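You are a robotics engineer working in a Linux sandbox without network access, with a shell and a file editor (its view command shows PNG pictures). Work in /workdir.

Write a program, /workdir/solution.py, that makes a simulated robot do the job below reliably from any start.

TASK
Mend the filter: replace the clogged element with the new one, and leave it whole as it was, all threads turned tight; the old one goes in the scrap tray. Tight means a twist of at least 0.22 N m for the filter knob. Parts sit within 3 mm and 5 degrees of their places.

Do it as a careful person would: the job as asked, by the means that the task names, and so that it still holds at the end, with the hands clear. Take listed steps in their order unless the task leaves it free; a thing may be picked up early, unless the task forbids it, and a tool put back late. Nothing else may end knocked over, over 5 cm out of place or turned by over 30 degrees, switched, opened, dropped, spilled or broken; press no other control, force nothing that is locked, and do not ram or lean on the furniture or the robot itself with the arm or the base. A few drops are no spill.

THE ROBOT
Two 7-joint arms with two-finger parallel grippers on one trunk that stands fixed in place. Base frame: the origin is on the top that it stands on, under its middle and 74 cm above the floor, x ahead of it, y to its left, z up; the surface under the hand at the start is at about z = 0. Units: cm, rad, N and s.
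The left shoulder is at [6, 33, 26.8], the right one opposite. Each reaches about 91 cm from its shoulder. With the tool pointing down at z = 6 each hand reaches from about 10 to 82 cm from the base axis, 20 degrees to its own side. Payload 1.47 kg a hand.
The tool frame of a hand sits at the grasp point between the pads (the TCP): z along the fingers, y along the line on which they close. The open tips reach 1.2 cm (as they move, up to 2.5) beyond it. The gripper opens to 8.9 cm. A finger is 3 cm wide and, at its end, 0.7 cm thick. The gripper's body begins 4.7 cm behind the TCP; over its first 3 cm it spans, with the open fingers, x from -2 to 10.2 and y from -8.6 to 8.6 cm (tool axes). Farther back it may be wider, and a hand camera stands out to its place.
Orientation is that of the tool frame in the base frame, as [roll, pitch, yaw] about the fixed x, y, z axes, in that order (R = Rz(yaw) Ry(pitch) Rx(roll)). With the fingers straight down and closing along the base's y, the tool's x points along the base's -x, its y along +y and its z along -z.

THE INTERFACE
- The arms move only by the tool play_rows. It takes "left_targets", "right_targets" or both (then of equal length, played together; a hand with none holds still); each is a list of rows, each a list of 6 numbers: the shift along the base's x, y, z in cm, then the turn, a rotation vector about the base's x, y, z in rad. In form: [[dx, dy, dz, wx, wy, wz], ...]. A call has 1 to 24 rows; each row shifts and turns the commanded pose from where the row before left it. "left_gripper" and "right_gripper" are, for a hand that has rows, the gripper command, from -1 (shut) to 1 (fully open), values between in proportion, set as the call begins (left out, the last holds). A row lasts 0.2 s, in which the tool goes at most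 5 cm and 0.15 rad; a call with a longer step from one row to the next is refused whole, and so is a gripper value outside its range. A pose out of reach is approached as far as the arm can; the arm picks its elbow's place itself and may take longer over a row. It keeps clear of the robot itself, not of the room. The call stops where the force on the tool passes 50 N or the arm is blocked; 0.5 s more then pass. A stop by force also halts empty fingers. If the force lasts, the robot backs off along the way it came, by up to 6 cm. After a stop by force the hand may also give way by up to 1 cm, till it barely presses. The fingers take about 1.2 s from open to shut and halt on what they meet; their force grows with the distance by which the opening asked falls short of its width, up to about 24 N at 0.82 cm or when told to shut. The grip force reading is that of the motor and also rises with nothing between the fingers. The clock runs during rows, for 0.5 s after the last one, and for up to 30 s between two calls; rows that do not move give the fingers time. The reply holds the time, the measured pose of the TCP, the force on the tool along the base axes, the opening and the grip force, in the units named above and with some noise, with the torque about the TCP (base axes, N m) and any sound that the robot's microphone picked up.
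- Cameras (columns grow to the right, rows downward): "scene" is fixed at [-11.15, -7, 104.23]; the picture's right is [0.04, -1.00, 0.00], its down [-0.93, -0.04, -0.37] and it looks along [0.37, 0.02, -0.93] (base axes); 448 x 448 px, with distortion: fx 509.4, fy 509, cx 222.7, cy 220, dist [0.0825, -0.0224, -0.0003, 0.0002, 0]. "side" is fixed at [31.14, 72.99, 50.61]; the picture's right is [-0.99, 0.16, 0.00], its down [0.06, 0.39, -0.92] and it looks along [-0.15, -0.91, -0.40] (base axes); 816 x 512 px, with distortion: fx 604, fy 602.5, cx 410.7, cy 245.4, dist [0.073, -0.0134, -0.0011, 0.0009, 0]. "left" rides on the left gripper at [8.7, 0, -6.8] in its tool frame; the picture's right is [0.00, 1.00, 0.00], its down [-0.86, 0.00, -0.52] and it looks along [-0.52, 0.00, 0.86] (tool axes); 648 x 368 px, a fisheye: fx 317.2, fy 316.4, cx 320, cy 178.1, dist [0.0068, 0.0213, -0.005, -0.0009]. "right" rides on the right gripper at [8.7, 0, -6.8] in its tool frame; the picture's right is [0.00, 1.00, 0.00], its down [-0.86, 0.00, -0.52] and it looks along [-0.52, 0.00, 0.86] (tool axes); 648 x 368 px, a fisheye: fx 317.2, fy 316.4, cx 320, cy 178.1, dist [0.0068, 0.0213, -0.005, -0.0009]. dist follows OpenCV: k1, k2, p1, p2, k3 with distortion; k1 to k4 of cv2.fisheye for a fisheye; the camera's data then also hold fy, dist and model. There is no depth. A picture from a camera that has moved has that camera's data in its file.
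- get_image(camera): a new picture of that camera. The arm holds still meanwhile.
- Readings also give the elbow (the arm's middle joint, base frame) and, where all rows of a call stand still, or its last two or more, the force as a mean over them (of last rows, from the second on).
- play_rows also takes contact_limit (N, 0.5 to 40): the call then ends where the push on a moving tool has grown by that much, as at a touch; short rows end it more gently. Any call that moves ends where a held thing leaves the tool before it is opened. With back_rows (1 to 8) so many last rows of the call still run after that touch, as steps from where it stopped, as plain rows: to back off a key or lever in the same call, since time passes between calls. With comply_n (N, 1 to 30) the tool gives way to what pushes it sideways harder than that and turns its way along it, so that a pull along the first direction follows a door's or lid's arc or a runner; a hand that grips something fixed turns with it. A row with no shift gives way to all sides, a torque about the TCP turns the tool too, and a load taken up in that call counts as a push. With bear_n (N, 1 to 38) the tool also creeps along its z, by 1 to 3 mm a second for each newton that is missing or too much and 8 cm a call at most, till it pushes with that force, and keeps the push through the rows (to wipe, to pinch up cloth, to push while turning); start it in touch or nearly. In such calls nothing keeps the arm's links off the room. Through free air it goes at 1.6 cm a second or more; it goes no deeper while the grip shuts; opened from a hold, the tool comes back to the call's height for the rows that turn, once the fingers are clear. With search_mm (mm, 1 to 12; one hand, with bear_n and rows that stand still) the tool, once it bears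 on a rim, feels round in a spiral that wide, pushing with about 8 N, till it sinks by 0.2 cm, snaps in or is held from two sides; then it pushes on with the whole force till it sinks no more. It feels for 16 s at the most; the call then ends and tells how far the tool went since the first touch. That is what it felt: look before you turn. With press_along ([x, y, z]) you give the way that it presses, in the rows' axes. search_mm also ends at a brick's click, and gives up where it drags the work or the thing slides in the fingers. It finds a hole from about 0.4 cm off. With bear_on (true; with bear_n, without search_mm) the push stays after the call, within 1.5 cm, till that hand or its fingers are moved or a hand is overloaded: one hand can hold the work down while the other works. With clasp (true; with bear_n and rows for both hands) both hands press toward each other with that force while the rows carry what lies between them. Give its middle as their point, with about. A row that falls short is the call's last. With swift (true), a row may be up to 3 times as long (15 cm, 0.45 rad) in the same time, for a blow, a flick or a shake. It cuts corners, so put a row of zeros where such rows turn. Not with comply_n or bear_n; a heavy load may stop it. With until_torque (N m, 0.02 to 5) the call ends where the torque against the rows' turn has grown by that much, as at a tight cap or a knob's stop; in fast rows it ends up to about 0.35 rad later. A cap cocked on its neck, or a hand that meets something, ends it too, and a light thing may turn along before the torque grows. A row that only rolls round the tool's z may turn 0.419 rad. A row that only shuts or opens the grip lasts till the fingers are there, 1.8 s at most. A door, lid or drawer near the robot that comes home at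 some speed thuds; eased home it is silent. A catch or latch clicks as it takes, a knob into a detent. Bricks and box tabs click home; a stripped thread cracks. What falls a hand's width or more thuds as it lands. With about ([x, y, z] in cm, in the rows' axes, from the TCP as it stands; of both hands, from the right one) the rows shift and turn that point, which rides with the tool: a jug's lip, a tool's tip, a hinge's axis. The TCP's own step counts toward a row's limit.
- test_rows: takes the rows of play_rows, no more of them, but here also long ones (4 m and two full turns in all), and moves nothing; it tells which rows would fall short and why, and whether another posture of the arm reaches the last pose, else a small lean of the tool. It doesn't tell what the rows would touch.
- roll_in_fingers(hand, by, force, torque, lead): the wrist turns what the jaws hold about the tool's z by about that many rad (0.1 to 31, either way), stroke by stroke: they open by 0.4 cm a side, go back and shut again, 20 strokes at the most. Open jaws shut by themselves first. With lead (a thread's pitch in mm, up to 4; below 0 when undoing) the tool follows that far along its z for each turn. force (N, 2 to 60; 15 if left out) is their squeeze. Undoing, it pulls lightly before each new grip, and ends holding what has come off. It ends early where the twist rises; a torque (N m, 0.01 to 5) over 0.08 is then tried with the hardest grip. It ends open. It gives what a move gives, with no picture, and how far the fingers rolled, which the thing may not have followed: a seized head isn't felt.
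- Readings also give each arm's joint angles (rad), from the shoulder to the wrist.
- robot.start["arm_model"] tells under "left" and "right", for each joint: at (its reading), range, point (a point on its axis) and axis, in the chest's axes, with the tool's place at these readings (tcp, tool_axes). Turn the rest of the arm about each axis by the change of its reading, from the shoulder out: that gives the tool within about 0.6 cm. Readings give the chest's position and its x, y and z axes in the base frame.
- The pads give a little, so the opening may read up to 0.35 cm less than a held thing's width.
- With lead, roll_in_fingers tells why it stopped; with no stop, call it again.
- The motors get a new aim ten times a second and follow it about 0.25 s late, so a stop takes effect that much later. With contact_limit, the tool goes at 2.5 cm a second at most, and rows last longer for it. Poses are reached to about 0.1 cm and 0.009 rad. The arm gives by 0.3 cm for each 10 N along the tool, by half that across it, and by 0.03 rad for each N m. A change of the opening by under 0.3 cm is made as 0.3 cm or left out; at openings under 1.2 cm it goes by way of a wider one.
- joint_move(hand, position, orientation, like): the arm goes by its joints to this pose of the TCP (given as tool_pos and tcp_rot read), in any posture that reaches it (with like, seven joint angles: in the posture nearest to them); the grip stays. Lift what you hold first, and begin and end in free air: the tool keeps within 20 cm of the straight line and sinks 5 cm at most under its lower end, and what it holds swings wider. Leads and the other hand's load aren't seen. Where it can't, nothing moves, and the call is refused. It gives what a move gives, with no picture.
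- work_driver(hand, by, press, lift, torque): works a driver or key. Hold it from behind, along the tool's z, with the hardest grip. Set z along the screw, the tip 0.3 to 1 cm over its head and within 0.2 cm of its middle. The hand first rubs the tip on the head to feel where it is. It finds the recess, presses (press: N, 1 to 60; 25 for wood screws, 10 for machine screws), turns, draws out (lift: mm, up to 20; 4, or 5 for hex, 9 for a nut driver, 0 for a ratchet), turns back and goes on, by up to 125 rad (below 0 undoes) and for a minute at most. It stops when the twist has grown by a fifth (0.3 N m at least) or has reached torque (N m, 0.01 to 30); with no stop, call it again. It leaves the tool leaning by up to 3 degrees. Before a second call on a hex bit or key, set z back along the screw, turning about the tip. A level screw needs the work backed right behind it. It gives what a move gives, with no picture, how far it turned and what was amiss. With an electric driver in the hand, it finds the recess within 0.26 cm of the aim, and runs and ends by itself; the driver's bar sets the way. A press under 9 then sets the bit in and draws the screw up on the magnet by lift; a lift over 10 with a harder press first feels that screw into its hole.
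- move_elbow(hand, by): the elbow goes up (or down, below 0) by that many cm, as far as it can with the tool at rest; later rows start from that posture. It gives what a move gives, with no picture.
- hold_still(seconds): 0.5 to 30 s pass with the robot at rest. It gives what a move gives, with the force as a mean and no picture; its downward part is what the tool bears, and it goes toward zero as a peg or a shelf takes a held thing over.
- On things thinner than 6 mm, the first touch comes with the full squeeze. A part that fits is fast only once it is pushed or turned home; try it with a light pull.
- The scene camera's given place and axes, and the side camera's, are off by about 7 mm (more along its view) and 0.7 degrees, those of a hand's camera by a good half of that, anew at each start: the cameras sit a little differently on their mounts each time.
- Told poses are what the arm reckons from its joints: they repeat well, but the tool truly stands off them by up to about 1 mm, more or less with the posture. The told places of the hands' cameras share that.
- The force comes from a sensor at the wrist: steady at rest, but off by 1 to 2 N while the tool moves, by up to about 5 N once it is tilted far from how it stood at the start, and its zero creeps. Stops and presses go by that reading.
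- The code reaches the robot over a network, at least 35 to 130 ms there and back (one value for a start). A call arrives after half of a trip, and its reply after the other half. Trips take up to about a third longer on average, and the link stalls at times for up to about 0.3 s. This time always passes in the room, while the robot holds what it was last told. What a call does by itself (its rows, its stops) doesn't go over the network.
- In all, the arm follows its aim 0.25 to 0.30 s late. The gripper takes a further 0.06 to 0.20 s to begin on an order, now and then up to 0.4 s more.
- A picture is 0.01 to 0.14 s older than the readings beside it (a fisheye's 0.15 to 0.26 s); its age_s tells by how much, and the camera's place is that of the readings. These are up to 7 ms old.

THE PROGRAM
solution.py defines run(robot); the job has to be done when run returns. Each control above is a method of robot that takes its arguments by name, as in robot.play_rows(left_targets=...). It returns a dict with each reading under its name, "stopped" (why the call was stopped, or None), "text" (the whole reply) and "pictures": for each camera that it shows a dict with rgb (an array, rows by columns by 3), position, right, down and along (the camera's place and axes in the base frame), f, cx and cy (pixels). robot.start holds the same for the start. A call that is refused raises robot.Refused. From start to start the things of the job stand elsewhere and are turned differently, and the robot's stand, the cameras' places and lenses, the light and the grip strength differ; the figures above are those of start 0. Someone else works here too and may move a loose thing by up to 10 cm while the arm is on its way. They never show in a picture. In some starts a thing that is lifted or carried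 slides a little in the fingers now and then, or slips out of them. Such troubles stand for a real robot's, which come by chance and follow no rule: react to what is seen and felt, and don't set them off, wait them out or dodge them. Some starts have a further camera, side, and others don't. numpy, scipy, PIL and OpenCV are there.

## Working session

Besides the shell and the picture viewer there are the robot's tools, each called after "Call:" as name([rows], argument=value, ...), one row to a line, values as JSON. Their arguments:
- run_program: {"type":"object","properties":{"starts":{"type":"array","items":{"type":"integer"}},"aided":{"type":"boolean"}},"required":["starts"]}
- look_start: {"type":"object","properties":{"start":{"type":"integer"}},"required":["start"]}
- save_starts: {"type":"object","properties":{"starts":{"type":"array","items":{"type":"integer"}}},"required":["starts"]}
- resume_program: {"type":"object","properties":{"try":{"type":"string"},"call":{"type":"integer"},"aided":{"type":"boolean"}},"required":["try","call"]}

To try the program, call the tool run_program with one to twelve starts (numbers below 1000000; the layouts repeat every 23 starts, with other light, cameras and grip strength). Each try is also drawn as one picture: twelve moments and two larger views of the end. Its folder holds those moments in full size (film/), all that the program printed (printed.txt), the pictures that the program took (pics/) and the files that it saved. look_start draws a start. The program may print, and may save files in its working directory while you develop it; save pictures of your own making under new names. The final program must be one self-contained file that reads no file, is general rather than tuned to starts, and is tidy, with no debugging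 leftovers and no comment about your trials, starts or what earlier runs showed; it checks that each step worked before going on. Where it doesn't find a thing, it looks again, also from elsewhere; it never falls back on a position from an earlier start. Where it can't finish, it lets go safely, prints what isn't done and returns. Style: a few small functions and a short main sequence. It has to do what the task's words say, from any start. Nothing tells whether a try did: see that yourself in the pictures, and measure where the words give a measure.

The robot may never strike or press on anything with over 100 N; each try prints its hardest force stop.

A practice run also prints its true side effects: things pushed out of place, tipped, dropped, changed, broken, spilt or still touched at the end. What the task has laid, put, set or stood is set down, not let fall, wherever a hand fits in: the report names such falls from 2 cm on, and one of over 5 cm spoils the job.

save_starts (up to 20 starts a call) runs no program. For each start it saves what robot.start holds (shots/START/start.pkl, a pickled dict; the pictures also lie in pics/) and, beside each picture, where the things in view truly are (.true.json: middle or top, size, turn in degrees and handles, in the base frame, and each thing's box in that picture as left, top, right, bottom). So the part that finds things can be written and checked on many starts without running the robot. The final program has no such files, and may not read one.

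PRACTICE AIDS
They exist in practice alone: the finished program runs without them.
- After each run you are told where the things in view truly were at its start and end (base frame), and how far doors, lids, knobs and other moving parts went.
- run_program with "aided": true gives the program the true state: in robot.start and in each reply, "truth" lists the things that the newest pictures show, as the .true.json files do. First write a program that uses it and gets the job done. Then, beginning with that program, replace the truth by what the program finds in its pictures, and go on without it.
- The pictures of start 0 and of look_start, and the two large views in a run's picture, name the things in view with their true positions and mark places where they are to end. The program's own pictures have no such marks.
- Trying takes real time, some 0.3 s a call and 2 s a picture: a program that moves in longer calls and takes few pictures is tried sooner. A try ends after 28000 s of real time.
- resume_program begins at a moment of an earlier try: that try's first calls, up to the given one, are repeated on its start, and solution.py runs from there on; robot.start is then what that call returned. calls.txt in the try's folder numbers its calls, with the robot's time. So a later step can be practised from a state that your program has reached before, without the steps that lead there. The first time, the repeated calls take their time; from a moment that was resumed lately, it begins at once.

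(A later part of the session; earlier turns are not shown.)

```bash
cd /workdir && cat src.py
```

```text
"""Replace the clogged element of the vacuum filter.

The left hand takes off knob, hood and plate and later builds the filter up again; the right hand
carries the old element to the scrap tray. Parts are found by matching their outlines in the hand
cameras' pictures, and are set down and fitted by touch. Units are cm, rad and N.

A part's pose is (x, y, z of its foot, yaw, tilt, roll). A hand's pose is (x, y, z, yaw, lean),
where yaw points to the side of its camera and a positive lean lowers that side.
"""
from contextlib import suppress
from dataclasses import dataclass, replace
from itertools import compress, cycle, product

import cv2
import numpy as np
from numpy import pi
from numpy.linalg import norm
from scipy import ndimage
from scipy.optimize import least_squares
from scipy.spatial.transform import Rotation

TIGHT = 0.38             # N m at the knob, well over the 0.22 asked for
LEAD = 0.125 / (2 * pi)  # of the knob's thread, per rad
STROKES = 11             # half turns from the thread's bite to tight
BITE = -0.26             # a wing that bites at this angle ends as it stood
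ROD = 13.3               # z of the top of the filter's rod
HOVER = 21               # TCP height that clears all but the leaflet
TIPS = 2.3               # the half open fingers' reach beyond the TCP
LOOKOUTS = np.array([[x, y, 34, yaw, 0] for x, y, yaw in
                     [(32, 14, 0), (38, -2, 0), (28, -8, -pi / 2), (36, 30, -pi / 2), (36, 34, 0), (28, 48, pi / 2)]])
OFFSETS = [(0, 0, 0, 0, 0), (-3, -8, 0, -0.5, 0), (5, 6, 0, 0.5, 0)]  # of one round of lookouts from the next
YAWS = np.arange(32) * pi / 16
LEAN = 0.5               # at which the camera still clears the table
LEVELS = np.array([0, 3, 6, 9, 12, 15, 18])
STILL = [0] * 6
CELL = 0.5
GRID = np.moveaxis(np.mgrid[-10:75:CELL, -70:70:CELL], 0, -1)


class Mishap(Exception):
    """A step did not go as meant."""


# ---- Shapes ----

def ring(radius, z, count=36):
    angle = np.linspace(0, 2 * pi, count, endpoint=False)
    return np.c_[radius * np.cos(angle), radius * np.sin(angle), np.full(count, z)]


def cylinder(radius, foot, top):
    return np.r_[ring(radius, foot), ring(radius, top)]


def block(width, length, foot, top, fillet):
    corners = [[x * (width / 2 - fillet), y * (length / 2 - fillet), z]
               for x in (-1, 1) for y in (-1, 1) for z in (foot + fillet, top - fillet)]
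    ball = np.vstack([ring(fillet * np.cos(a), fillet * np.sin(a), 12) for a in np.linspace(-1.5, 1.5, 7)])
    return (np.array(corners)[:, None] + ball).reshape(-1, 3)


@dataclass(eq=False)
class Part:
    name: str
    colour: str
    patch: tuple  # of that colour: its radius, and its height above the foot
    solids: list  # convex pieces, as points
    rims: list    # (radius, z) of the circles on its upper faces and, at z = 0, on its foot
    rests: list   # (tilt, roll) in which it can lie when it does not stand
    sides: int    # from which it can be gripped when it lies
    width: float  # between the fingers
    grasp: float  # TCP above its foot when it stands
    waist: float  # where along its axis it is gripped when it lies
    seat: float   # z of its foot in the filter
    ledge: float  # above its foot, where half open fingers bear on it


KNOB = Part("knob", "drab", (0.8, 2.2), [block(1.3, 4.4, 1.2, 3.0, 0.3), cylinder(1.0, 0, 1.3)], [],
            [(1.78, 0), (pi, 0), (0.8, pi / 2), (pi / 2, pi / 2)],
            sides=32, width=1.3, grasp=3.8, waist=2.4, seat=12.5, ledge=3.0)
HOOD = Part("hood", "glass", (2, 4), [cylinder(4.2, 0, 7.05), cylinder(1.8, 7, 9.05)],
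            [(1.8, 9.05), (0.48, 9.05)], [(0.3, 0), (pi / 2, 0), (2.45, 0), (pi, 0)],
            sides=2, width=3.6, grasp=10.25, waist=10.05, seat=3.4, ledge=7.6)
PLATE = Part("plate", "grey", (1.2, 0.4), [cylinder(2.7, 0, 0.3), cylinder(1.1, 0, 1.6)],
             [(0.48, 1.6), (2.7, 0.3), (0.48, 0), (2.7, 0)], [(0.35, 0), (1, 0), (2.46, 0), (pi, 0)],
             sides=32, width=2.2, grasp=2.9, waist=0.15, seat=8.9, ledge=0.3)
NEW = Part("new element", "blue", (1.2, 4.1), [cylinder(2.8, 0, 5.5)], [(1.17, 5.5), (1.17, 0)],
           [(0.3, 0), (pi / 2, 0)], sides=4, width=5.6, grasp=5.4, waist=3.6, seat=3.4, ledge=5.5)
OLD = replace(NEW, name="old element", colour="sooty")

# Fingers, linkage, camera and wrist, in the tool frame.
GRIPPER = np.vstack([*product((-1.5, 0, 1.5), (-5, 5), [1.5]), *product((-3, 0, 3), (-9, -6, 6, 9), [-3]),
                     *product((4, 7, 10, 13), (-3, 0, 3), [-4.5]),
                     ring(5, -10, 8), ring(5, -16, 8), ring(7, -22, 12), ring(10, -28, 12)])


def wrap(angle, middle=0, period=2 * pi):
    return middle + (angle - middle + period / 2) % period - period / 2


def at(pose, z):
    return np.array([*pose[:2], z, *pose[3:]])


def eased(pose):
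    return np.array([*pose[:4], np.clip(pose[4], -LEAN, LEAN)])


def drawn_back(pose, z):
    """The hand pose, moved back along the tool until it is at least that high."""
    yaw, lean = pose[3:]
    return pose + max(z - pose[2], 0) * np.array([*np.tan(lean) * np.array([np.cos(yaw), np.sin(yaw)]), 1, 0, 0])


def frames(poses):
    return Rotation.from_euler("xyz", np.c_[np.full(len(poses), pi), poses[:, :2:-1]])


def carried(points, poses):
    """Points of the tool frame at each of the hand poses."""
    return points @ frames(poses).inv().as_matrix() + poses[:, None, :3]


def placed(points, pose):
    return Rotation.from_euler("zyz", pose[:2:-1]).apply(points) + pose[:3]


def body(part, pose):
    return placed(np.vstack(part.solids), pose)


def footprint(part, pose, margin):
    points = body(part, pose)[:, :2]
    return ((GRID > points.min(0) - margin) & (GRID < points.max(0) + margin)).all(2)


def resting(part, place, yaw, tilt, roll):
    """The pose of a part whose patch of colour is over the place and whose lowest point is level with it."""
    pose = np.array([0, 0, 0, yaw, tilt, roll])
    pose[:3] = np.subtract(place, [*placed([0, 0, part.patch[1]], pose)[:2], body(part, pose)[:, 2].min()])
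    return pose


def grips(part, pose):
    """Hand poses that grip the part, how awkward they are, and for each its turn and the lean that rights it."""
    yaw, tilt = pose[3:5]
    lying = tilt > 0.7
    turns = YAWS[::len(YAWS) // part.sides] if lying and tilt != pi else YAWS
    turns, leans = np.array(list(product(turns, (0, LEAN, -LEAN)))).T
    waist = part.waist if tilt < 2 else min(part.waist, 1)
    x, y, z = placed([0, 0, waist], pose) + [0, 0, 1.3] if lying else placed([0, 0, part.grasp], pose)
    poses = np.c_[np.tile([x, y, max(z, PLATE.grasp)], (len(turns), 1)), yaw + turns, leans]
    upright = leans - wrap(np.arctan2(np.sin(tilt) * np.cos(turns), np.cos(tilt)), 0.5)
    righting = upright.clip(-1.35 if part is PLATE else -1.05, LEAN)
    askew = abs(upright - righting) + abs(np.arcsin(np.sin(tilt) * np.sin(turns)))
    if part is KNOB and not tilt % pi:
        askew += 1.5 * abs(np.cos(turns))
    return poses, (4 if tilt else 40) * abs(leans) + 5 * abs(righting) + 15 * askew, np.c_[turns, righting]


# ---- Seeing ----

def blur(plan, size):
    return ndimage.gaussian_filter(plan, size / CELL)


class View:
    """A hand camera's picture, with its colours told apart from the table's tint, and its edges."""

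    def __init__(self, picture, error, tint):
        self.picture, self.error = picture, error
        rgb = picture["rgb"].astype(np.float32)
        self.linear = cv2.GaussianBlur(rgb ** 2, (0, 0), 1) / (2 * np.median(rgb))
        log = np.log(cv2.GaussianBlur(rgb, (0, 0), 1) + 5)
        light, hue = log.mean(2), -np.diff(log, axis=2)
        if tint is None:
            below = (self.plan(np.ones_like(light), 0) > 0) & (norm(GRID - picture["position"][:2], axis=2) < 25)
            tint = np.median(self.plan(hue, 0)[below], axis=0)
        self.tint = tint
        red, yellow = np.moveaxis(hue - tint, 2, 0)
        table = (abs(red) < 0.035) & (abs(yellow) < 0.06)
        light -= np.median(light[table])
        grey = (abs(red + 0.08) < 0.06) & (abs(yellow + 0.17) < 0.08)
        dark = (light < -0.5) & (abs(red + 0.05) < 0.13) & (abs(yellow + 0.22) < 0.18)
        blue = (red < -0.25) & (yellow < -0.42)
        slate = (abs(red + 0.15) < 0.08) & (abs(yellow + 0.29) < 0.06)
        table = ndimage.binary_erosion(table & (light > -0.5), iterations=2)
        self.masks = dict(table=table, grey=grey & ~dark, drab=grey | dark, blue=blue, red=red > 0.25,
                          glass=(abs(red + 0.07) < 0.045) & (abs(yellow + 0.03) < 0.08) & (abs(light + 0.35) < 0.25),
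                          green=(red < -0.3) & (yellow > -0.35),
                          sooty=(dark | slate) & (cv2.blur(blue * 1.0, (81, 81)) < 0.01))
        down, across = np.gradient(cv2.GaussianBlur(np.dstack([light, 2 * red, 2 * yellow]), (0, 0), 1), axis=(0, 1))
        slope = across + 1j * down
        self.edges = np.pad((slope ** 2).sum(2) / ((abs(slope) ** 2).sum(2) + 0.012 ** 2), (0, 1))

    def project(self, points, error=None):
        """Pixels of points; error is the camera's shift and turn on its mount."""
        camera, error = self.picture, self.error if error is None else error
        axes = np.array([camera["right"], camera["down"], camera["along"]])
        ray = ((points - camera["position"]) @ axes.T - error[:3]) @ Rotation.from_rotvec(error[3:]).as_matrix()
        off = np.hypot(ray[..., 0], ray[..., 1]) + 1e-9
        angle = np.minimum(np.arctan2(off, ray[..., 2]), 1.5)
        scale = angle * np.polyval([*camera["dist"][::-1], 1], angle ** 2) / off
        return ray[..., :2] * scale[..., None] * [camera["f"], camera["fy"]] + [camera["cx"], camera["cy"]]

    def plan(self, image, z):
        """The image as it lies on the grid at that height."""
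        pixels = self.project(np.dstack([GRID, np.full(GRID.shape[:2], z)]))
        return cv2.remap(image.astype(np.float32), pixels.astype(np.float32), None, cv2.INTER_LINEAR)

    def patches(self, colour, z, size):
        """How much each cell of the grid looks like a patch of that colour and size near the table."""
        plan = self.plan(self.masks[colour], z)
        strength = np.maximum(blur(plan, size) - 1.2 * blur(plan, 3 * size), 0)
        return strength * (blur(self.plan(self.masks["table"], z), 3 * size) > 0.03) * (GRID[..., 0] > -5)

    def tray(self):
        """The middle of the red tray, or None."""
        red = (self.plan(self.masks["red"], 2.5) > 0.5).astype(np.uint8)
        for contour in cv2.findContours(red, cv2.RETR_EXTERNAL, cv2.CHAIN_APPROX_SIMPLE)[0]:
            (column, row), size, _ = cv2.minAreaRect(contour)
            if 10 < min(size) * CELL and max(size) * CELL < 21:
                return GRID[round(row), round(column)]

    def outline(self, part, pose):
        """Points on the part's visible edges, and their normals in the picture as complex numbers."""
        pixels = [self.project(placed(solid, pose)).astype(np.float32) for solid in part.solids]
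        hulls = [cv2.convexHull(p, returnPoints=False)[:, 0] for p in pixels]
        loops = [(solid[hull], [p[h] for p, h in zip(pixels, hulls) if h is not hull])
                 for solid, hull in zip(part.solids, hulls)]
        for radius, z in part.rims:
            middle, above = placed([[0, 0, z], [0, 0, 2 * z - 0.1]], pose)
            if (above - middle) @ (self.picture["position"] - middle) > 0:
                loops.append((ring(radius, z), []))
        points, normals = [], []
        for loop, covers in loops:
            loop = np.r_[loop, loop[:1]]
            length = np.r_[0, np.cumsum(norm(np.diff(self.project(placed(loop, pose)), axis=0), axis=1))]
            steps = np.linspace(0, length[-1], int(np.clip(length[-1] / 3, 16, 50)), endpoint=False)
            dots = np.column_stack([np.interp(steps, length, column) for column in loop.T])
            uv = self.project(placed(dots, pose))
            along = (np.roll(uv, -1, 0) - np.roll(uv, 1, 0)) @ [1, 1j]
            shown = [all(cv2.pointPolygonTest(cover, tuple(p), False) < 0 for cover in covers) for p in uv]
            points.append(dots[shown])
            normals.append(1j * np.exp(1j * np.angle(along[shown])))
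        return np.vstack(points), np.hstack(normals)

    def slide(self, part, pose, reach):
        """The best level shift of the outline within reach: its score (1 at best) and the pose."""
        points, normals = self.outline(part, pose)
        points = placed(points, pose)
        middle = points.mean(0)
        step = norm(middle - self.picture["position"]) / 140
        count = int(reach / step)
        shifts = np.mgrid[-count:count + 1, -count:count + 1, 0:1].reshape(3, -1).T * step
        pixels = self.project(points) + (self.project(middle + shifts) - self.project(middle))[:, None]
        u, v = np.rint(pixels).astype(int).clip(-1, np.array(self.edges.shape[::-1]) - 1).T
        scores = (normals.conj() ** 2 @ self.edges[v, u]).real / len(points)
        return scores.max(), pose + [*shifts[scores.argmax()], 0, 0, 0]

    def snap(self, part, pose, reach):
        """A function that gives the outline's distances from the best edges within reach (pixels)."""
        points, normals = self.outline(part, pose)
        normals = np.c_[normals.real, normals.imag]
        steps = np.arange(-reach - 1, reach + 1.1, 0.25)
        lines = self.project(placed(points, pose))[:, None] + steps[:, None] * normals[:, None]
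        profile = cv2.remap(self.linear, lines.astype(np.float32), None, cv2.INTER_LINEAR,
                            borderMode=cv2.BORDER_REPLICATE)
        change = profile[:, 8:] - profile[:, :-8]
        contrast = norm(np.dstack([change.mean(2), 2 * np.diff(change, axis=2)]), axis=2)
        best = contrast.argmax(1)
        weight = np.minimum(contrast.max(1) / 15, 1) * (best > 0) * (best < contrast.shape[1] - 1)
        edge = lines[np.arange(len(best)), best + 4]
        return lambda pose, error=None: ((self.project(placed(points, pose), error) - edge) * normals).sum(1) * weight

    def guess(self, part, place, rest, reach):
        """The pose within reach of the place that suits that way of resting best."""
        count = 3 * norm(np.ptp(np.vstack(part.solids), axis=0)) if rest[0] % pi or part is KNOB else 1
        tries = [self.slide(part, resting(part, place, yaw, *rest), reach) for yaw in np.arange(0, 2 * pi, 2 * pi / count)]
        return refine([self], part, max(tries, key=lambda found: found[0])[1])


def sightings(views, colour, z, size):
    """The likeliest places of a patch of colour at that height, each with the views that show it best."""
    strengths = np.array([view.patches(colour, z, size) for view in views])
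    total = strengths.sum(0)
    peaks = np.argwhere((total == ndimage.maximum_filter(total, 9)) & (total > 0.1))
    for row, column in sorted(peaks, key=lambda peak: -total[tuple(peak)])[:8]:
        for index in np.argsort(-strengths[:, row, column])[:3]:
            yield GRID[row, column], views[index]
< truncated lines 292-497 >
... wing again, by half turns as near to that twist as may be."""
    hand.open()
    hand.turn(wrap(hand.twist, twist, pi) - hand.twist)
    hand.move(np.array([*point, hand.pose[3], 0]))
    hand.shut()


def unscrew(hand, point):
    for _ in range(STROKES + 6):
        angle = max(pi / 2 - hand.twist, 0)
        hand.turn(angle, LEAD)
        point = point + [0, 0, LEAD * angle]
        if comes_up(hand):
            return
        regrip(hand, point, -1)
    raise Mishap("it does not come off")


def torque(hand):
    hand.play([STILL])
    return hand.read("torque")[2]


def tighten(hand):
    for _ in range(20):
        hand.turn(-0.04)
        if np.mean([torque(hand) for _ in range(4)]) > TIGHT:
            return True
    return False


# ---- The job ----

class Job:
    def __init__(self, robot):
        self.left, self.right = Hand(robot, "left"), Hand(robot, "right")
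        self.clear = 0                # how often the first views saw the table through each cell of each level
        self.poses = {}               # of the parts whose places are known
        self.sought = []              # poses at which the present part was sought since it was last held
        self.chosen = []              # hand poses chosen since a part was last taken or set down
        self.axis = self.wing = None  # the filter's, and the yaw of its knob
        self.tray = None              # its middle

    def look(self, hand, pose=None):
        if pose is not None:
            hand.travel(pose)
        view = View(hand.robot.get_image(camera=hand.side)["pictures"][hand.side], hand.error, hand.tint)
        hand.tint = view.tint
        if self.axis is None:
            self.clear += np.array([view.plan(view.masks["table"], z) > 0.9 for z in LEVELS])
        return view

    def seat(self, part):
        return np.array([*self.axis, part.seat, self.wing, 0, 0])

    def heights(self):
        """How high things stand on the grid; where the table was never seen behind them, they count as tall."""
        heights = ndimage.grey_opening(np.where(self.clear.T >= 2, LEVELS, 30.0).min(2).T, 3)
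        heights[(norm(GRID - self.axis, axis=2) < 9) & (heights > 0)] = 4.5
        heights[norm(GRID - self.axis, axis=2) < 1.5] = ROD
        if self.tray is not None:
            heights[(abs(GRID - self.tray) < 10).all(2)] = 4
        for part, pose in self.poses.items():
            heights = np.maximum(heights, footprint(part, pose, 0.5) * body(part, pose)[:, 2].max())
        return heights

    def tops(self, points, margin=0):
        """How high things stand within the margin round each of the points."""
        heights = ndimage.maximum_filter(self.heights(), 1 + int(2 * margin / CELL))
        return ndimage.map_coordinates(heights, (points[..., :2] - GRID[0, 0]).T / CELL, order=0, mode="nearest").T

    def choose(self, hand, poses, costs):
        """The index of the hand pose in reach that costs least, keeps the gripper clear and has not just failed."""
        twists, points = abs(hand.polar(poses)[3]), carried(GRIPPER, poses)
        cramp = np.maximum(26 - norm(points[:, -12:, :2].mean(1) - hand.shoulder, axis=1), 0)
        costs = costs + twists + 2 * cramp
        for margin in (0, 1, 2.5):
            costs += (self.tops(points, margin) - points[..., 2]).clip(0, 2).sum(1)
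        for failed in self.chosen:
            costs += 30 * (norm(poses[:, :2] - failed[:2], axis=1) < 5) * (abs(wrap(poses[:, 3] - failed[3])) < 0.7)
        for index in np.argsort(costs)[:300]:
            if twists[index] < 3 and hand.reaches(poses[index]):
                self.chosen.append(poses[index])
                return index
        raise Mishap("it is out of reach")

    def calibrate(self, hand, part, pose):
        """Look at the part on the filter from both sides to learn its pose and the camera's error."""
        azimuth = hand.polar([*pose[:3], 0, 0])[1]
        for turn in (pi / 2, pi / 3):
            views = [self.look(hand, np.array([*pose[:2], z, azimuth + side * turn, 0]))
                     for side, z in ((1, 26), (1, 19), (-1, 19), (-1, 26))]
            pose = calibrated(views, part, pose)
            if min(view.slide(part, pose, 0)[0] for view in views) > 0.55:
                hand.error = views[0].error
                return pose
        raise Mishap(f"the {part.name} is not clearly seen")

    def survey(self, hand):
        return [self.look(hand, lookout) for lookout in hand.lookouts()]

    def search(self, hand, part):
        """Look for the part on the filter and on the table; places where it was sought in vain count for less."""
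        views, seat = self.survey(hand), self.seat(part)
        hanging = [view.guess(part, seat[:3], (tilt, 0), 2.5) for view in views for tilt in (0, 0.25, 0.5)]
        loose = [pose for pose in candidates(views, part)
                 if norm(pose[:2] - hand.shoulder) > 9.5 and np.median(self.tops(body(part, pose))) < LEVELS[-1]]
        pose = max([seat, *hanging, *loose], key=lambda pose: (support(views, part, pose).sum() + 0.1)
                   * 0.75 ** sum(norm(pose[:2] - sought[:2]) < 4 for sought in self.sought))
        return refine([*compress(views, support(views, part, pose))], part, pose, pose[4] % pi and [0, 1, 2, 3, 4])

    def confirm(self, hand, part, pose):
        """The part's pose as seen from nearby; after failures a poorer match will do."""
        view = self.look(hand)
        pose = refine([view], part, view.slide(part, pose, 1.5)[1])
        if view.slide(part, pose, 0)[0] < (0.48 if pose[4] else 0.6) - 0.04 * min(len(self.sought), 4):
            raise Mishap("it is no longer where it was")
        return pose

    def take(self, hand, part, pose):
        """Grip the part. Tells the grip's turn and the lean that rights the part, or None if it is held squarely."""
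        self.sought.append(pose)
        mounted = norm(pose[:2] - self.axis) < 2.5 and abs(pose[4]) < 0.2
        if mounted:
            pose = np.array([*self.axis, part.seat, pose[3], 0, 0])
        poses, costs, rightings = grips(part, pose)
        index = self.choose(hand, poses, costs * (100 if mounted else 1))
        for height in (HOVER, 0):
            hand.travel(drawn_back(grips(part, pose)[0][index], height))
            if not mounted:
                pose = self.confirm(hand, part, pose)
        grip = grips(part, pose)[0][index]
        hand.move(grip)
        hand.shut()
        hand.load = frames(grip[None]).apply(body(part, pose) - grip[:3], inverse=True)
        if hand.held < 1:
            hand.held = 0
            raise Mishap("the fingers missed it")
        if mounted and part is KNOB:
            unscrew(hand, grip[:3])
        self.sought, self.chosen = [], []
        return rightings[index] if pose[4] or grip[4] or not -0.5 < hand.held - part.width < 0.3 else None

    def carry(self, hand, pose):
        """Take the load to over that hand pose, no higher than it takes to clear what is on the way."""
        path = hand.path(at(pose, hand.pose[2]), 2)
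        points = carried(np.vstack([GRIPPER, *(hand.load * [share, share, 1] for share in (0, 0.5, 1))]), path)
        ceiling = np.maximum(path[:, 2] - points[..., 2].min(1) + ROD + 2, HOVER)
        needed = np.minimum(path[:, 2] + (self.tops(points, 2) - points[..., 2]).max(1) + 2, ceiling)
        steps = np.arange(len(path))
        path[:, 2] = (needed - 3 * abs(steps - steps[:, None])).max(1)
        if not hand.can_follow(np.vstack([hand.pose, path])):
            path[:, 2] = path[:, 2].clip(HOVER)
        if hand.move(path[0], contact_limit=15):
            raise Mishap("it is held fast")
        hand.follow(path)

    def set_down(self, hand, pose):
        """Carry the load to that place and lower it until it is borne; after failures, with more care."""
        self.carry(hand, eased(pose))
        above = at(pose, pose[2] + 1 + len(self.chosen) - carried(hand.load, pose[None])[..., 2].min())
        if pose[4] >= -LEAN:
            hand.lower(above)
        else:
            hand.raise_elbow()
            hand.travel(above)
        if not hand.touch(at(pose, 1.5)):
            raise Mishap("nothing bears it")
        self.chosen = []
        hand.release()

    def put_aside(self, hand, part, righting=None):
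        """Set the part down on free table: as it stands, or righted and placed so as to be easily taken again."""
        turn, lean = (0, 0) if righting is None else righting
        room, space = (ndimage.distance_transform_edt(self.heights() <= z)[::4, ::4] * CELL for z in (0, ROD))
        spots = GRID[::4, ::4]
        radius = norm(spots - hand.shoulder, axis=2)
        free = (room > 5) & (radius > 24) & (radius < 54) & (spots[..., 0] > 15)
        free &= hand.sign * (spots[..., 1] - self.axis[1]) > 10
        costs = 3 * np.maximum((8.5 if righting is None else 16) - room, 0) + 0.5 * np.maximum(18 - space, 0)
        costs += 0.3 * norm(spots - hand.pose[:2], axis=2)
        yaws = YAWS[8::16] if lean < -LEAN else YAWS[::2]
        poses = np.array([[*spot, part.grasp, yaw, lean] for spot in spots[free] for yaw in yaws])
        next_twists = abs(wrap(hand.polar(poses)[3] - turn))
        pose = poses[self.choose(hand, poses, np.repeat(costs[free], len(yaws)) + 20 * np.maximum(next_twists - 1.5, 0))]
        self.set_down(hand, pose)
        if righting is None:
            self.poses[part] = np.array([*pose[:2], 0, pose[3] + pi / 2, 0, 0])
        return True

    def find_tray(self, hand):
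        for _ in OFFSETS:
            middles = [middle for middle in map(View.tray, self.survey(hand)) if middle is not None]
            if middles:
                self.tray = self.look(hand, np.array([*np.median(middles, axis=0), HOVER + 3, 0, 0])).tray()
            if self.tray is not None:
                return
        raise Mishap("the tray is not seen")

    def put_in_tray(self, hand, part):
        """Set the part down near the tray's middle, and look whether the tray is still round it."""
        poses = np.array([[*self.tray + [out, 0], part.grasp, yaw, hand.pose[4]] for out in range(4) for yaw in YAWS])
        pose = eased(poses[self.choose(hand, poses, 5 * poses[:, 0])])
        self.set_down(hand, pose)
        self.tray = self.look(hand, np.array([*pose[:2], HOVER + 3, 0, 0])).tray()
        if self.tray is None:
            self.find_tray(hand)
        return norm(self.tray - pose[:2]) < 4.5

    def fit(self, hand, part):
        """Lower the part over the rod, feeling for the way, and check the height at which it sits."""
        home = part.seat + part.grasp
        if norm(hand.pose[:2] - self.axis) > 1:
            poses = np.array([[*self.axis, home, yaw, 0] for yaw in YAWS])
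            pose = at(poses[self.choose(hand, poses, 0)], ROD + 2 + part.grasp)
            self.carry(hand, pose)
            hand.lower(pose)
        hand.touch(at(hand.pose, home - 1.2))
        for margin in (0.25, 2):
            if hand.pose[2] > home + margin:
                hand.play([STILL] * 2, bear_n=5, search_mm=6)
        if hand.pose[2] > home + 2:
            raise Mishap("it does not go over the rod")
        self.poses[part] = self.seat(part)
        if abs(hand.feel(part.seat + part.ledge)) > 0.3:
            raise Mishap("it does not sit")
        return True

    def screw_on(self, hand, part):
        """Set the knob on the rod and turn it until it is tight, which has to take the whole thread."""
        start = np.array([*self.axis, HOVER, self.wing + pi / 2 + BITE, 0])
        start[3] = wrap(start[3], hand.polar(start)[1] + 1, pi)
        self.carry(hand, start)
        hand.touch(at(start, part.seat + part.grasp))
        point = np.array([*self.axis, hand.pose[2]])
        for stroke in range(STROKES + 6):
            angle = -2 - hand.twist
            if hand.turn(angle, LEAD, until_torque=0.12) and tighten(hand):
                hand.release()
                return stroke >= STROKES - 2
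            point = point + [0, 0, LEAD * angle]
            if stroke == 0 and comes_up(hand):
                return False
            regrip(hand, point, 1)
        raise Mishap("it does not get tight")

    def bring(self, hand, part, deliver):
        """Take the part and deliver it; one that sits badly in the fingers is set down and taken anew."""
        righting = None
        for attempt in range(20):
            try:
                if attempt:
                    hand.back_off()
                if hand.held:
                    self.put_aside(hand, part, righting)
                pose, righting = self.poses.pop(part) if part in self.poses else self.search(hand, part), None
                if part is OLD and norm(pose[:2] - self.tray) < 6:
                    return
                righting = self.take(hand, part, pose)
                if righting is not None and part is not OLD:
                    self.put_aside(hand, part, righting)
                elif deliver(hand, part):
                    return
            except Mishap as mishap:
                print(f"The {part.name}: {mishap}.")
        raise Mishap(f"the {part.name} could not be brought to its place")

    def find_filter(self):
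        self.right.stow()
        for _ in OFFSETS:
            views = self.survey(self.left)
            poses = [view.guess(KNOB, (*place, KNOB.seat), (0, 0), 5) for place, view in sightings(views, "green", 2, 4)]
            scores = [support(views, KNOB, pose, 1.2).sum() for pose in poses]
            if max(scores, default=0) > 0.7:
                pose = self.calibrate(self.left, KNOB, poses[np.argmax(scores)])
                self.axis, self.wing = pose[:2], pose[3]
                self.poses = {part: self.seat(part) for part in (OLD, PLATE, HOOD, KNOB)}
                return
        raise Mishap("the filter is not seen")

    def open_filter(self):
        for part in (KNOB, HOOD, PLATE):
            self.bring(self.left, part, self.put_aside)
        self.left.stow()

    def scrap_old_element(self):
        self.find_tray(self.right)
        self.calibrate(self.right, OLD, self.seat(OLD))
        self.bring(self.right, OLD, self.put_in_tray)
        self.right.stow()

    def fit_new_element(self):
        self.bring(self.left, NEW, self.fit)

    def close_filter(self):
        for part in (PLATE, HOOD):
            self.bring(self.left, part, self.fit)
        self.bring(self.left, KNOB, self.screw_on)
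        self.left.stow()


def run(robot):
    job = Job(robot)
    steps = [job.find_filter, job.open_filter, job.scrap_old_element, job.fit_new_element, job.close_filter]
    try:
        while steps:
            steps[0]()
            steps.pop(0)
    except (Mishap, robot.Refused) as trouble:
        print(f"Stopped: {trouble}. Not done: {', '.join(step.__name__.replace('_', ' ') for step in steps)}.")
        for hand in (job.left, job.right):
            with suppress(Mishap, robot.Refused):
                hand.let_go()
```

```bash
cd /workdir && cat dev/hook.py; cat dev/inj_drop.py; ls runs | tail -30; tail -30 runs/027_start50/printed.txt; tail -20 runs/027_start50/log.txt
```

```text
# ======== dev hook (never in the final program) ========
import pickle, time, traceback
np.set_printoptions(suppress=True, precision=2, linewidth=200)
LOG, TRUTH, STATE = [], {}, dict(t=0, tag='')
NAMES = {KNOB: 'filter knob', HOOD: 'filter hood', PLATE: 'hold-down plate', NEW: 'new element', OLD: 'clogged element'}
_print, F = print, None
def print(*a): _print(f"{STATE['t']:.0f}", *a, file=F, flush=True)
def note(r):
    STATE['t'] = r.get('t', STATE['t'])
    for t in r.get('truth') or []: TRUTH[t['name']] = t
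    extra = [l for l in r['text'].split('\n') if not l.startswith(('t:', 'left_', 'right_', 'chest', 'taken', 'head', 'truth')) and 'joints allow' not in l and (l not in STATE.setdefault('said', set()) or not l.startswith(('hardest', 'stops so'))) and 'as was asked' not in l]
    STATE.setdefault('said', set()).update(extra)
    if extra: print('   >>', [e[:110] for e in extra])
class Spy:
    def __init__(s, robot): s.robot, s.start, s.Refused, s.tests = robot, robot.start, robot.Refused, 0
    def play_rows(s, **k):
        r = s.robot.play_rows(**k); note(r); return r
    def move_elbow(s, **k):
        r = s.robot.move_elbow(**k); note(r); return r
    def test_rows(s, **k):
        s.tests += 1; return s.robot.test_rows(**k)
    def get_image(s, camera):
        r = s.robot.get_image(camera=camera)
        for t in r.get('truth') or []: TRUTH[t['name']] = t
        LOG.append(dict(tag=STATE['tag'], t=STATE['t'], side=camera, pic={k: v for k, v in r['pictures'][camera].items() if k != 'rgb'}, truth=r.get('truth')))
        return r
def truth(part):
    t = TRUTH.get(NAMES[part]); return t and f"truth {t['centre']} yaw {t['yaw']} tilt {t['tilt']}"
def spy(cls, name, after):
    inner = getattr(cls, name)
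    def outer(self, *a, **k):
        old = STATE['tag']; STATE['tag'] = name + ''.join(' ' + x.name for x in a if isinstance(x, Part)); t0 = time.process_time()
        try: r = inner(self, *a, **k)
        finally: tag, STATE['tag'] = STATE['tag'], old
        text = after(self, a, r)
        if text: print(tag, text, f'cpu {time.process_time() - t0:.1f}' if time.process_time() - t0 > 2 else '')
        return r
    setattr(cls, name, outer)
def mid(part, pose):
    b = body(part, pose); return (b.min(0) + b.max(0)) / 2
def after_cal(j, a, r):
    LOG[-1]['cal'] = (a[0].error, a[0].tint); return f"{r[[0, 1, 3]]} error {a[0].error[:3]} {np.degrees(a[0].error[3:])} {truth(a[1])}"
spy(Job, 'calibrate', after_cal)
spy(Job, 'search', lambda j, a, r: f"{r} mid {mid(a[1], r)} {truth(a[1])}")
spy(Job, 'confirm', lambda j, a, r: f"{r} shift {(r - a[2])[[0, 1, 3]]} {truth(a[1])}")
def after_choose(j, a, r):
    n, a[0].robot.tests = a[0].robot.tests, 0; return f"{a[1][r]} twist {a[0].polar(a[1][r])[3]:.2f} of {len(a[1])} tests {n}"
spy(Job, 'choose', after_choose)
spy(Job, 'take', lambda j, a, r: f"{'True' if r is None else 'lean %.2f' % r[1]} held {a[0].held} at {a[0].pose}")
spy(Job, 'fit', lambda j, a, r: f"{r}")
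spy(Job, 'screw_on', lambda j, a, r: f"{r} yaw {np.degrees(a[0].pose[3]):.0f} wing {np.degrees(j.wing):.0f}")
spy(Job, 'put_in_tray', lambda j, a, r: f"{r} {a[0].pose} {truth(OLD)} tray {TRUTH.get('scrap tray', {}).get('centre')}")
spy(Hand, 'touch', lambda h, a, r: f"{r} z {h.pose[2]:.2f} to {a[0][2]:.2f}")
spy(Hand, 'feel', lambda h, a, r: f"{a[0]:.1f} excess {r:.2f}")
spy(Job, 'find_tray', lambda j, a, r: f"{j.tray} {TRUTH.get('scrap tray', {}).get('centre')}")
_f = Hand.follow
def follow(self, path, **o):
    if STATE['tag'] == 'carry' and len(path) > 2 and norm(path[0, :2] - path[-1, :2]) > 1: print('carry z', path[:, 2].round().astype(int))
    return _f(self, path, **o)
Hand.follow = follow
spy(Job, 'carry', lambda j, a, r: '')
_torque = torque
def torque(hand):
    STATE.setdefault('T', []).append(float(_torque(hand))); return STATE['T'][-1]
_heights = Job.heights
def heights(self):
    h = _heights(self); STATE.setdefault('H', []).append(h.astype(np.float16)); return h
Job.heights = heights
#INJECT
_run = run
def run(robot):
    global F
    F = open('log.txt', 'w')
    try: _run(Spy(robot))
    except Exception: print('CRASH', traceback.format_exc()); _print('CRASH')
    finally:
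        print('torques', np.array(STATE.get('T', [])[-8:]), len(STATE.get('T', [])) // 4); print('END')
        pickle.dump(LOG, open('log.pkl', 'wb')); np.savez_compressed('heights.npz', np.array(STATE.get('H', [])))
import random
DROPS = dict(per_bring=2, chance=1.0, give_up=6)
_take, _follow, _bring, _carry = Job.take, Hand.follow, Job.bring, Job.carry
def take(self, hand, part, pose):
    STATE['arm'] = None; STATE['misses'] += 1
    if STATE['misses'] > DROPS['give_up']: raise GiveUp()
    r = _take(self, hand, part, pose)
    STATE['misses'] = 0
    if r is None and STATE['drops'] < DROPS['per_bring'] and random.random() < DROPS['chance']: STATE['arm'] = 'soon'
    return r
def carry(self, hand, pose):
    if STATE.get('arm'): STATE['arm'] = 1 if random.random() < 0.15 else 2
    _carry(self, hand, pose)
def follow(self, path, **o):
    if STATE.get('arm') in (1, 2) and self.held:
        STATE['arm'] -= 1
        if STATE['arm'] == 0:
            STATE['drops'] += 1; rows = self.rows(path); k = random.randrange(len(rows))
            if k: self.play(rows[:k])
            print('DROP', STATE['part'], 'at', self.pose); self.held = 0
            self.play(rows[k:k + 4], **{self.side + '_gripper': 1}); raise Mishap('dropped on purpose')
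    return _follow(self, path, **o)
class GiveUp(Exception): pass
def bring(self, hand, part, deliver):
    STATE.update(drops=0, misses=0, part=part.name)
    try: _bring(self, hand, part, deliver); print('BROUGHT', part.name)
    except (GiveUp, Mishap):
        print('LOST', part.name, truth(part)); STATE['arm'] = None
        hand.let_go()
Job.take, Hand.follow, Job.bring, Job.carry = take, follow, bring, carry
022_start32
022_start33
022_start34
023_start23
024_start25
025_start23
025_start24
025_start25
025_start26
025_start27
025_start28
025_start29
025_start30
025_start31
025_start32
025_start33
025_start34
026_start32
027_start35
027_start36
027_start37
027_start38
027_start39
027_start40
027_start41
027_start42
027_start43
027_start44
027_start45
027_start50
1157    >> ['left hand out of reach, approached as far as the arm can: row 1']
1180 search hood [27.47 46.89  4.45  1.39  1.57  0.  ] mid [28.11 51.12  4.46] truth [28.0, 51.2, 4.2] yaw 169.0 tilt 90 cpu 7.7
1180 choose [29.29 56.77  5.8   1.39  0.5 ] twist 0.59 of 6 tests 8 
1190 confirm hood [27.01 47.26  4.45  1.38  1.57  0.  ] shift [-0.46  0.37 -0.01] truth [28.0, 51.2, 4.2] yaw 169.0 tilt 90 
1198 confirm hood [26.81 47.36  4.45  1.33  1.57  0.  ] shift [-0.19  0.1  -0.04] truth [28.0, 51.2, 4.2] yaw 169.0 tilt 90 
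1201 take hood lean -1.05 held 3.55 at [29.12 57.14  5.8   1.34  0.5 ] 
1201 choose [30.   66.   10.25  1.57 -1.05] twist 0.63 of 388 tests 1 
1204 carry z [10 11 11 12 12 12 13 13 13]
1207    >> ['left hand out of reach, approached as far as the arm can: row 1']
1215 touch True z 12.05 to 1.50 
1220    >> ['left hand out of reach, approached as far as the arm can: row 1']
1245 search hood [30.57 69.15  0.85  4.66  0.2   0.  ] mid [30.54 68.44  5.04] truth [30.0, 67.9, 5.3] yaw 169.0 tilt 12 cpu 7.6
1245 choose [30.47 67.1  10.89  7.81  0.  ] twist 0.57 of 96 tests 8 
1256 confirm hood [29.96 68.78  0.85  4.7   0.2   0.  ] shift [-0.61 -0.37  0.04] truth [30.0, 67.9, 5.3] yaw 169.0 tilt 12 
1261 confirm hood [30.17 68.53  0.85  4.65  0.2   0.  ] shift [ 0.22 -0.25 -0.05] truth [30.0, 67.9, 5.3] yaw 169.0 tilt 12 
1264 take hood lean 0.20 held 3.55 at [30.09 66.5  10.95  1.51 -0.  ] 
1264 choose [28.   66.   10.25  2.75  0.2 ] twist 1.77 of 3104 tests 1 
1265 carry z [13 13 13 13 13 13 13 13 13 13 13]
1272 touch True z 10.37 to 1.50 
1277    >> ['left hand out of reach, approached as far as the arm can: row 1']
```

```bash
cd /workdir && sed -n 288,500p src.py
```

```text
    for row, column in sorted(peaks, key=lambda peak: -total[tuple(peak)])[:8]:
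        for index in np.argsort(-strengths[:, row, column])[:3]:
            yield GRID[row, column], views[index]


def candidates(views, part):
    """Poses in which the part may rest on the table."""
    for rest in [(0, 0), *part.rests]:
        z = placed([0, 0, part.patch[1]], resting(part, (0, 0, 0), 0, *rest))[2]
        for place, view in sightings(views, part.colour, z, part.patch[0]):
            yield view.guess(part, (*place, 0), rest, 2.5)


def refine(views, part, pose, free=None):
    """The pose after fitting its free entries (place and yaw, if none are named) to the edges."""
    free = np.eye(6)[free or ([0, 1, 3] if part is KNOB or pose[4] % pi else [0, 1])]
    for reach in (5, 3, 2):
        misfits = [view.snap(part, pose, reach) for view in views]
        fit = least_squares(lambda d: np.hstack([d, *(misfit(pose + d @ free) for misfit in misfits)]),
                            np.zeros(len(free)), loss="cauchy", f_scale=0.7)
        pose = pose + fit.x @ free
    return pose


def support(views, part, pose, slack=0.7):
    """How well each of the views bears the pose out."""
    return np.array([max(view.slide(part, pose, slack)[0] - 0.4, 0) for view in views])


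def calibrated(views, part, pose):
    """The part's pose, fitted together with the camera's error, which the views take on."""
    error, free = views[0].error, np.eye(6)[[0, 1, 3]]
    for reach in (2.0, 0.4):
        misfits = [view.snap(part, refine([view], part, view.slide(part, pose, reach)[1]), 2) for view in views]
        fit = least_squares(lambda v: np.hstack([v[2:] / [1, 0.1, 0.1, 0.2, 0.0015, 0.0015, 0.0015],
                                                 *(misfit(pose + v[:3] @ free, v[3:]) for misfit in misfits)]),
                            np.r_[0, 0, 0, error], loss="soft_l1", x_scale=[1, 1, 0.3, 1, 1, 1, 0.05, 0.05, 0.05])
        pose, error = pose + fit.x[:3] @ free, fit.x[3:]
        for view in views:
            view.error = error
    return pose


# ---- Moving ----

class Hand:
    """One arm. Its twist is its yaw from the line that leads out from its shoulder."""

    def __init__(self, robot, side):
        self.robot, self.side, self.reply = robot, side, robot.start
        self.sign = 1 if side == "left" else -1
        self.shoulder = np.array(robot.start["arm_model"][side]["point"][0][:2])
        self.offsets = cycle(OFFSETS)
        self.error, self.tint = np.zeros(6), None
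        self.held, self.load = 0, None  # what it holds: its width, and its points in the tool frame

    def read(self, name):
        return np.array(self.reply[f"{self.side}_{name}"])

    @property
    def pose(self):
        return np.array([*self.read("tool_pos"), *self.read("tcp_rot")[:0:-1]])

    @property
    def twist(self):
        return wrap(self.polar(self.pose)[3], self.sign * self.read("joint angles")[6])

    def polar(self, poses):
        """Radius and azimuth from the shoulder, z, twist and lean."""
        x, y, z, yaw, lean = np.transpose(poses)
        offset = x - self.shoulder[0] + 1j * (y - self.shoulder[1])
        return np.array([abs(offset), np.angle(offset), z, wrap(yaw - np.angle(offset)), lean])

    def arc(self, stops, count):
        """The hand's pose, and so many more to each stop in turn, on arcs round the shoulder."""
        corners = self.polar([self.pose, *stops])
        corners[3, 0] = self.twist
        steps = np.arange(count * len(stops) + 1) / count
        radius, azimuth, z, twist, lean = (np.interp(steps, range(len(c)), c) for c in corners)
        x, y = self.shoulder[:, None] + radius * [np.cos(azimuth), np.sin(azimuth)]
        return np.c_[x, y, z, azimuth + twist, lean]

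    def rows(self, path):
        before = Rotation.concatenate([Rotation.from_euler("xyz", self.read("tcp_rot")), frames(path[1:])])[:-1]
        return np.c_[np.diff(path[:, :3], axis=0), (frames(path[1:]) * before.inv()).as_rotvec()]

    def path(self, pose, step):
        """The arc to the pose in steps that are no longer than that."""
        rows = self.rows(self.arc([pose], 8))
        count = 8 * max(norm(rows[:, :3], axis=1).max() / step, norm(rows[:, 3:], axis=1).max() / 0.13)
        return self.arc([pose], int(count) + 1)

    def route(self, pose):
        """Up, across and down to the pose; the hand leans far only on the spot."""
        up, over = (at(end, max(end[2], HOVER)) for end in (self.pose, pose))
        return [up, eased(over), over, pose]

    def can_follow(self, path):
        rows = self.rows(path[np.linspace(0, len(path) - 1, 25).round().astype(int)])
        return "every row is in reach" in self.robot.test_rows(**{f"{self.side}_targets": rows.tolist()})["text"]

    def reaches(self, pose):
        return self.can_follow(self.arc(self.route(at(pose, pose[2] - 1.5)), 6))

    def lookouts(self):
        """Poses from which to view the table; each round is from somewhat elsewhere."""
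        return filter(self.reaches, (LOOKOUTS + next(self.offsets)) * [1, self.sign, 1, self.sign, 1])

    def play(self, rows, **options):
        """Play the rows; tells whether a limit among the options ended them."""
        for first in range(0, len(rows), 24):
            targets = {f"{self.side}_targets": np.array(rows[first:first + 24], float).tolist()}
            self.reply = self.robot.play_rows(**targets, **options)
            stopped = self.reply["stopped"]
            if self.read("opening") < self.held - 0.6 or "left the tool" in self.reply["text"]:
                self.held = 0
                raise Mishap("it slipped out of the fingers")
            if stopped and not options:
                raise Mishap(stopped)
            if stopped:
                return True
        return False

    def follow(self, path, **options):
        stopped = self.play(self.rows(path), **options)
        if not stopped and norm(self.pose[:3] - path[-1, :3]) > 1:
            raise Mishap("the arm fell short")
        return stopped

    def move(self, pose, step=3, **options):
        return self.follow(self.path(pose, step), **options)

    def lower(self, pose):
        if pose[2] < self.pose[2] - 0.3 and self.move(pose, contact_limit=8):
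            raise Mishap("something is in the way")

    def travel(self, pose):
        for stop in self.route(pose)[:-1]:
            if abs(self.rows(self.arc([stop], 1)) / [0.2, 0.2, 0.2, 0.02, 0.02, 0.02]).max() > 1:
                self.move(stop)
        self.lower(pose)

    def rise(self, **options):
        up = at(self.pose, max(self.pose[2], HOVER))
        return self.move(up, **options) or self.move(eased(up), **options)

    def touch(self, pose):
        return self.move(pose, step=0.15, contact_limit=2.5)

    def turn(self, angle, lead=0.0, **options):
        count = int(abs(angle) / 0.3) + 1
        return self.play([[0, 0, lead * angle / count, 0, 0, angle / count]] * count, **options)

    def shut(self):
        self.play([STILL], **{f"{self.side}_gripper": -1})
        self.held = self.read("opening")

    def open(self, command=1):
        self.held = 0
        self.play([STILL], **{f"{self.side}_gripper": command})

    def feel(self, z):
        """How much higher than z the half open fingers come to bear."""
        self.open()
        self.move(at(self.pose, z + TIPS + 1.5))
        self.open(0)
        self.touch(at(self.pose, z + TIPS - 1))
        excess = self.pose[2] - z - TIPS
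        self.move(at(self.pose, z + TIPS + 1.5))
        self.release()
        return excess

    def let_go(self):
        """Lower what it holds until that is borne, open and rise."""
        if self.held:
            self.touch(at(self.pose, 2))
        self.release()

    def release(self):
        self.open()
        self.rise()

    def raise_elbow(self):
        with suppress(self.robot.Refused):
            self.reply = self.robot.move_elbow(hand=self.side, by=30)

    def back_off(self):
        """Rise; keep what it holds unless that is fast."""
        self.raise_elbow()
        if not self.held or self.rise(contact_limit=12):
            self.release()

    def stow(self):
        self.travel(np.array([30, 44 * self.sign, 34, 0, 0]))


# ---- The knob's thread ----

def comes_up(hand):
    """Whether the knob follows a light pull."""
    z = hand.pose[2]
    hand.play([[0, 0, 0.15, 0, 0, 0]] * 2 + [STILL])
    risen = hand.pose[2] - z
    hand.play([[0, 0, -0.3, 0, 0, 0]])
    return risen > 0.15


def regrip(hand, point, twist):
    """Take the wing again, by half turns as near to that twist as may be."""
    hand.open()
    hand.turn(wrap(hand.twist, twist, pi) - hand.twist)
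    hand.move(np.array([*point, hand.pose[3], 0]))
    hand.shut()
```

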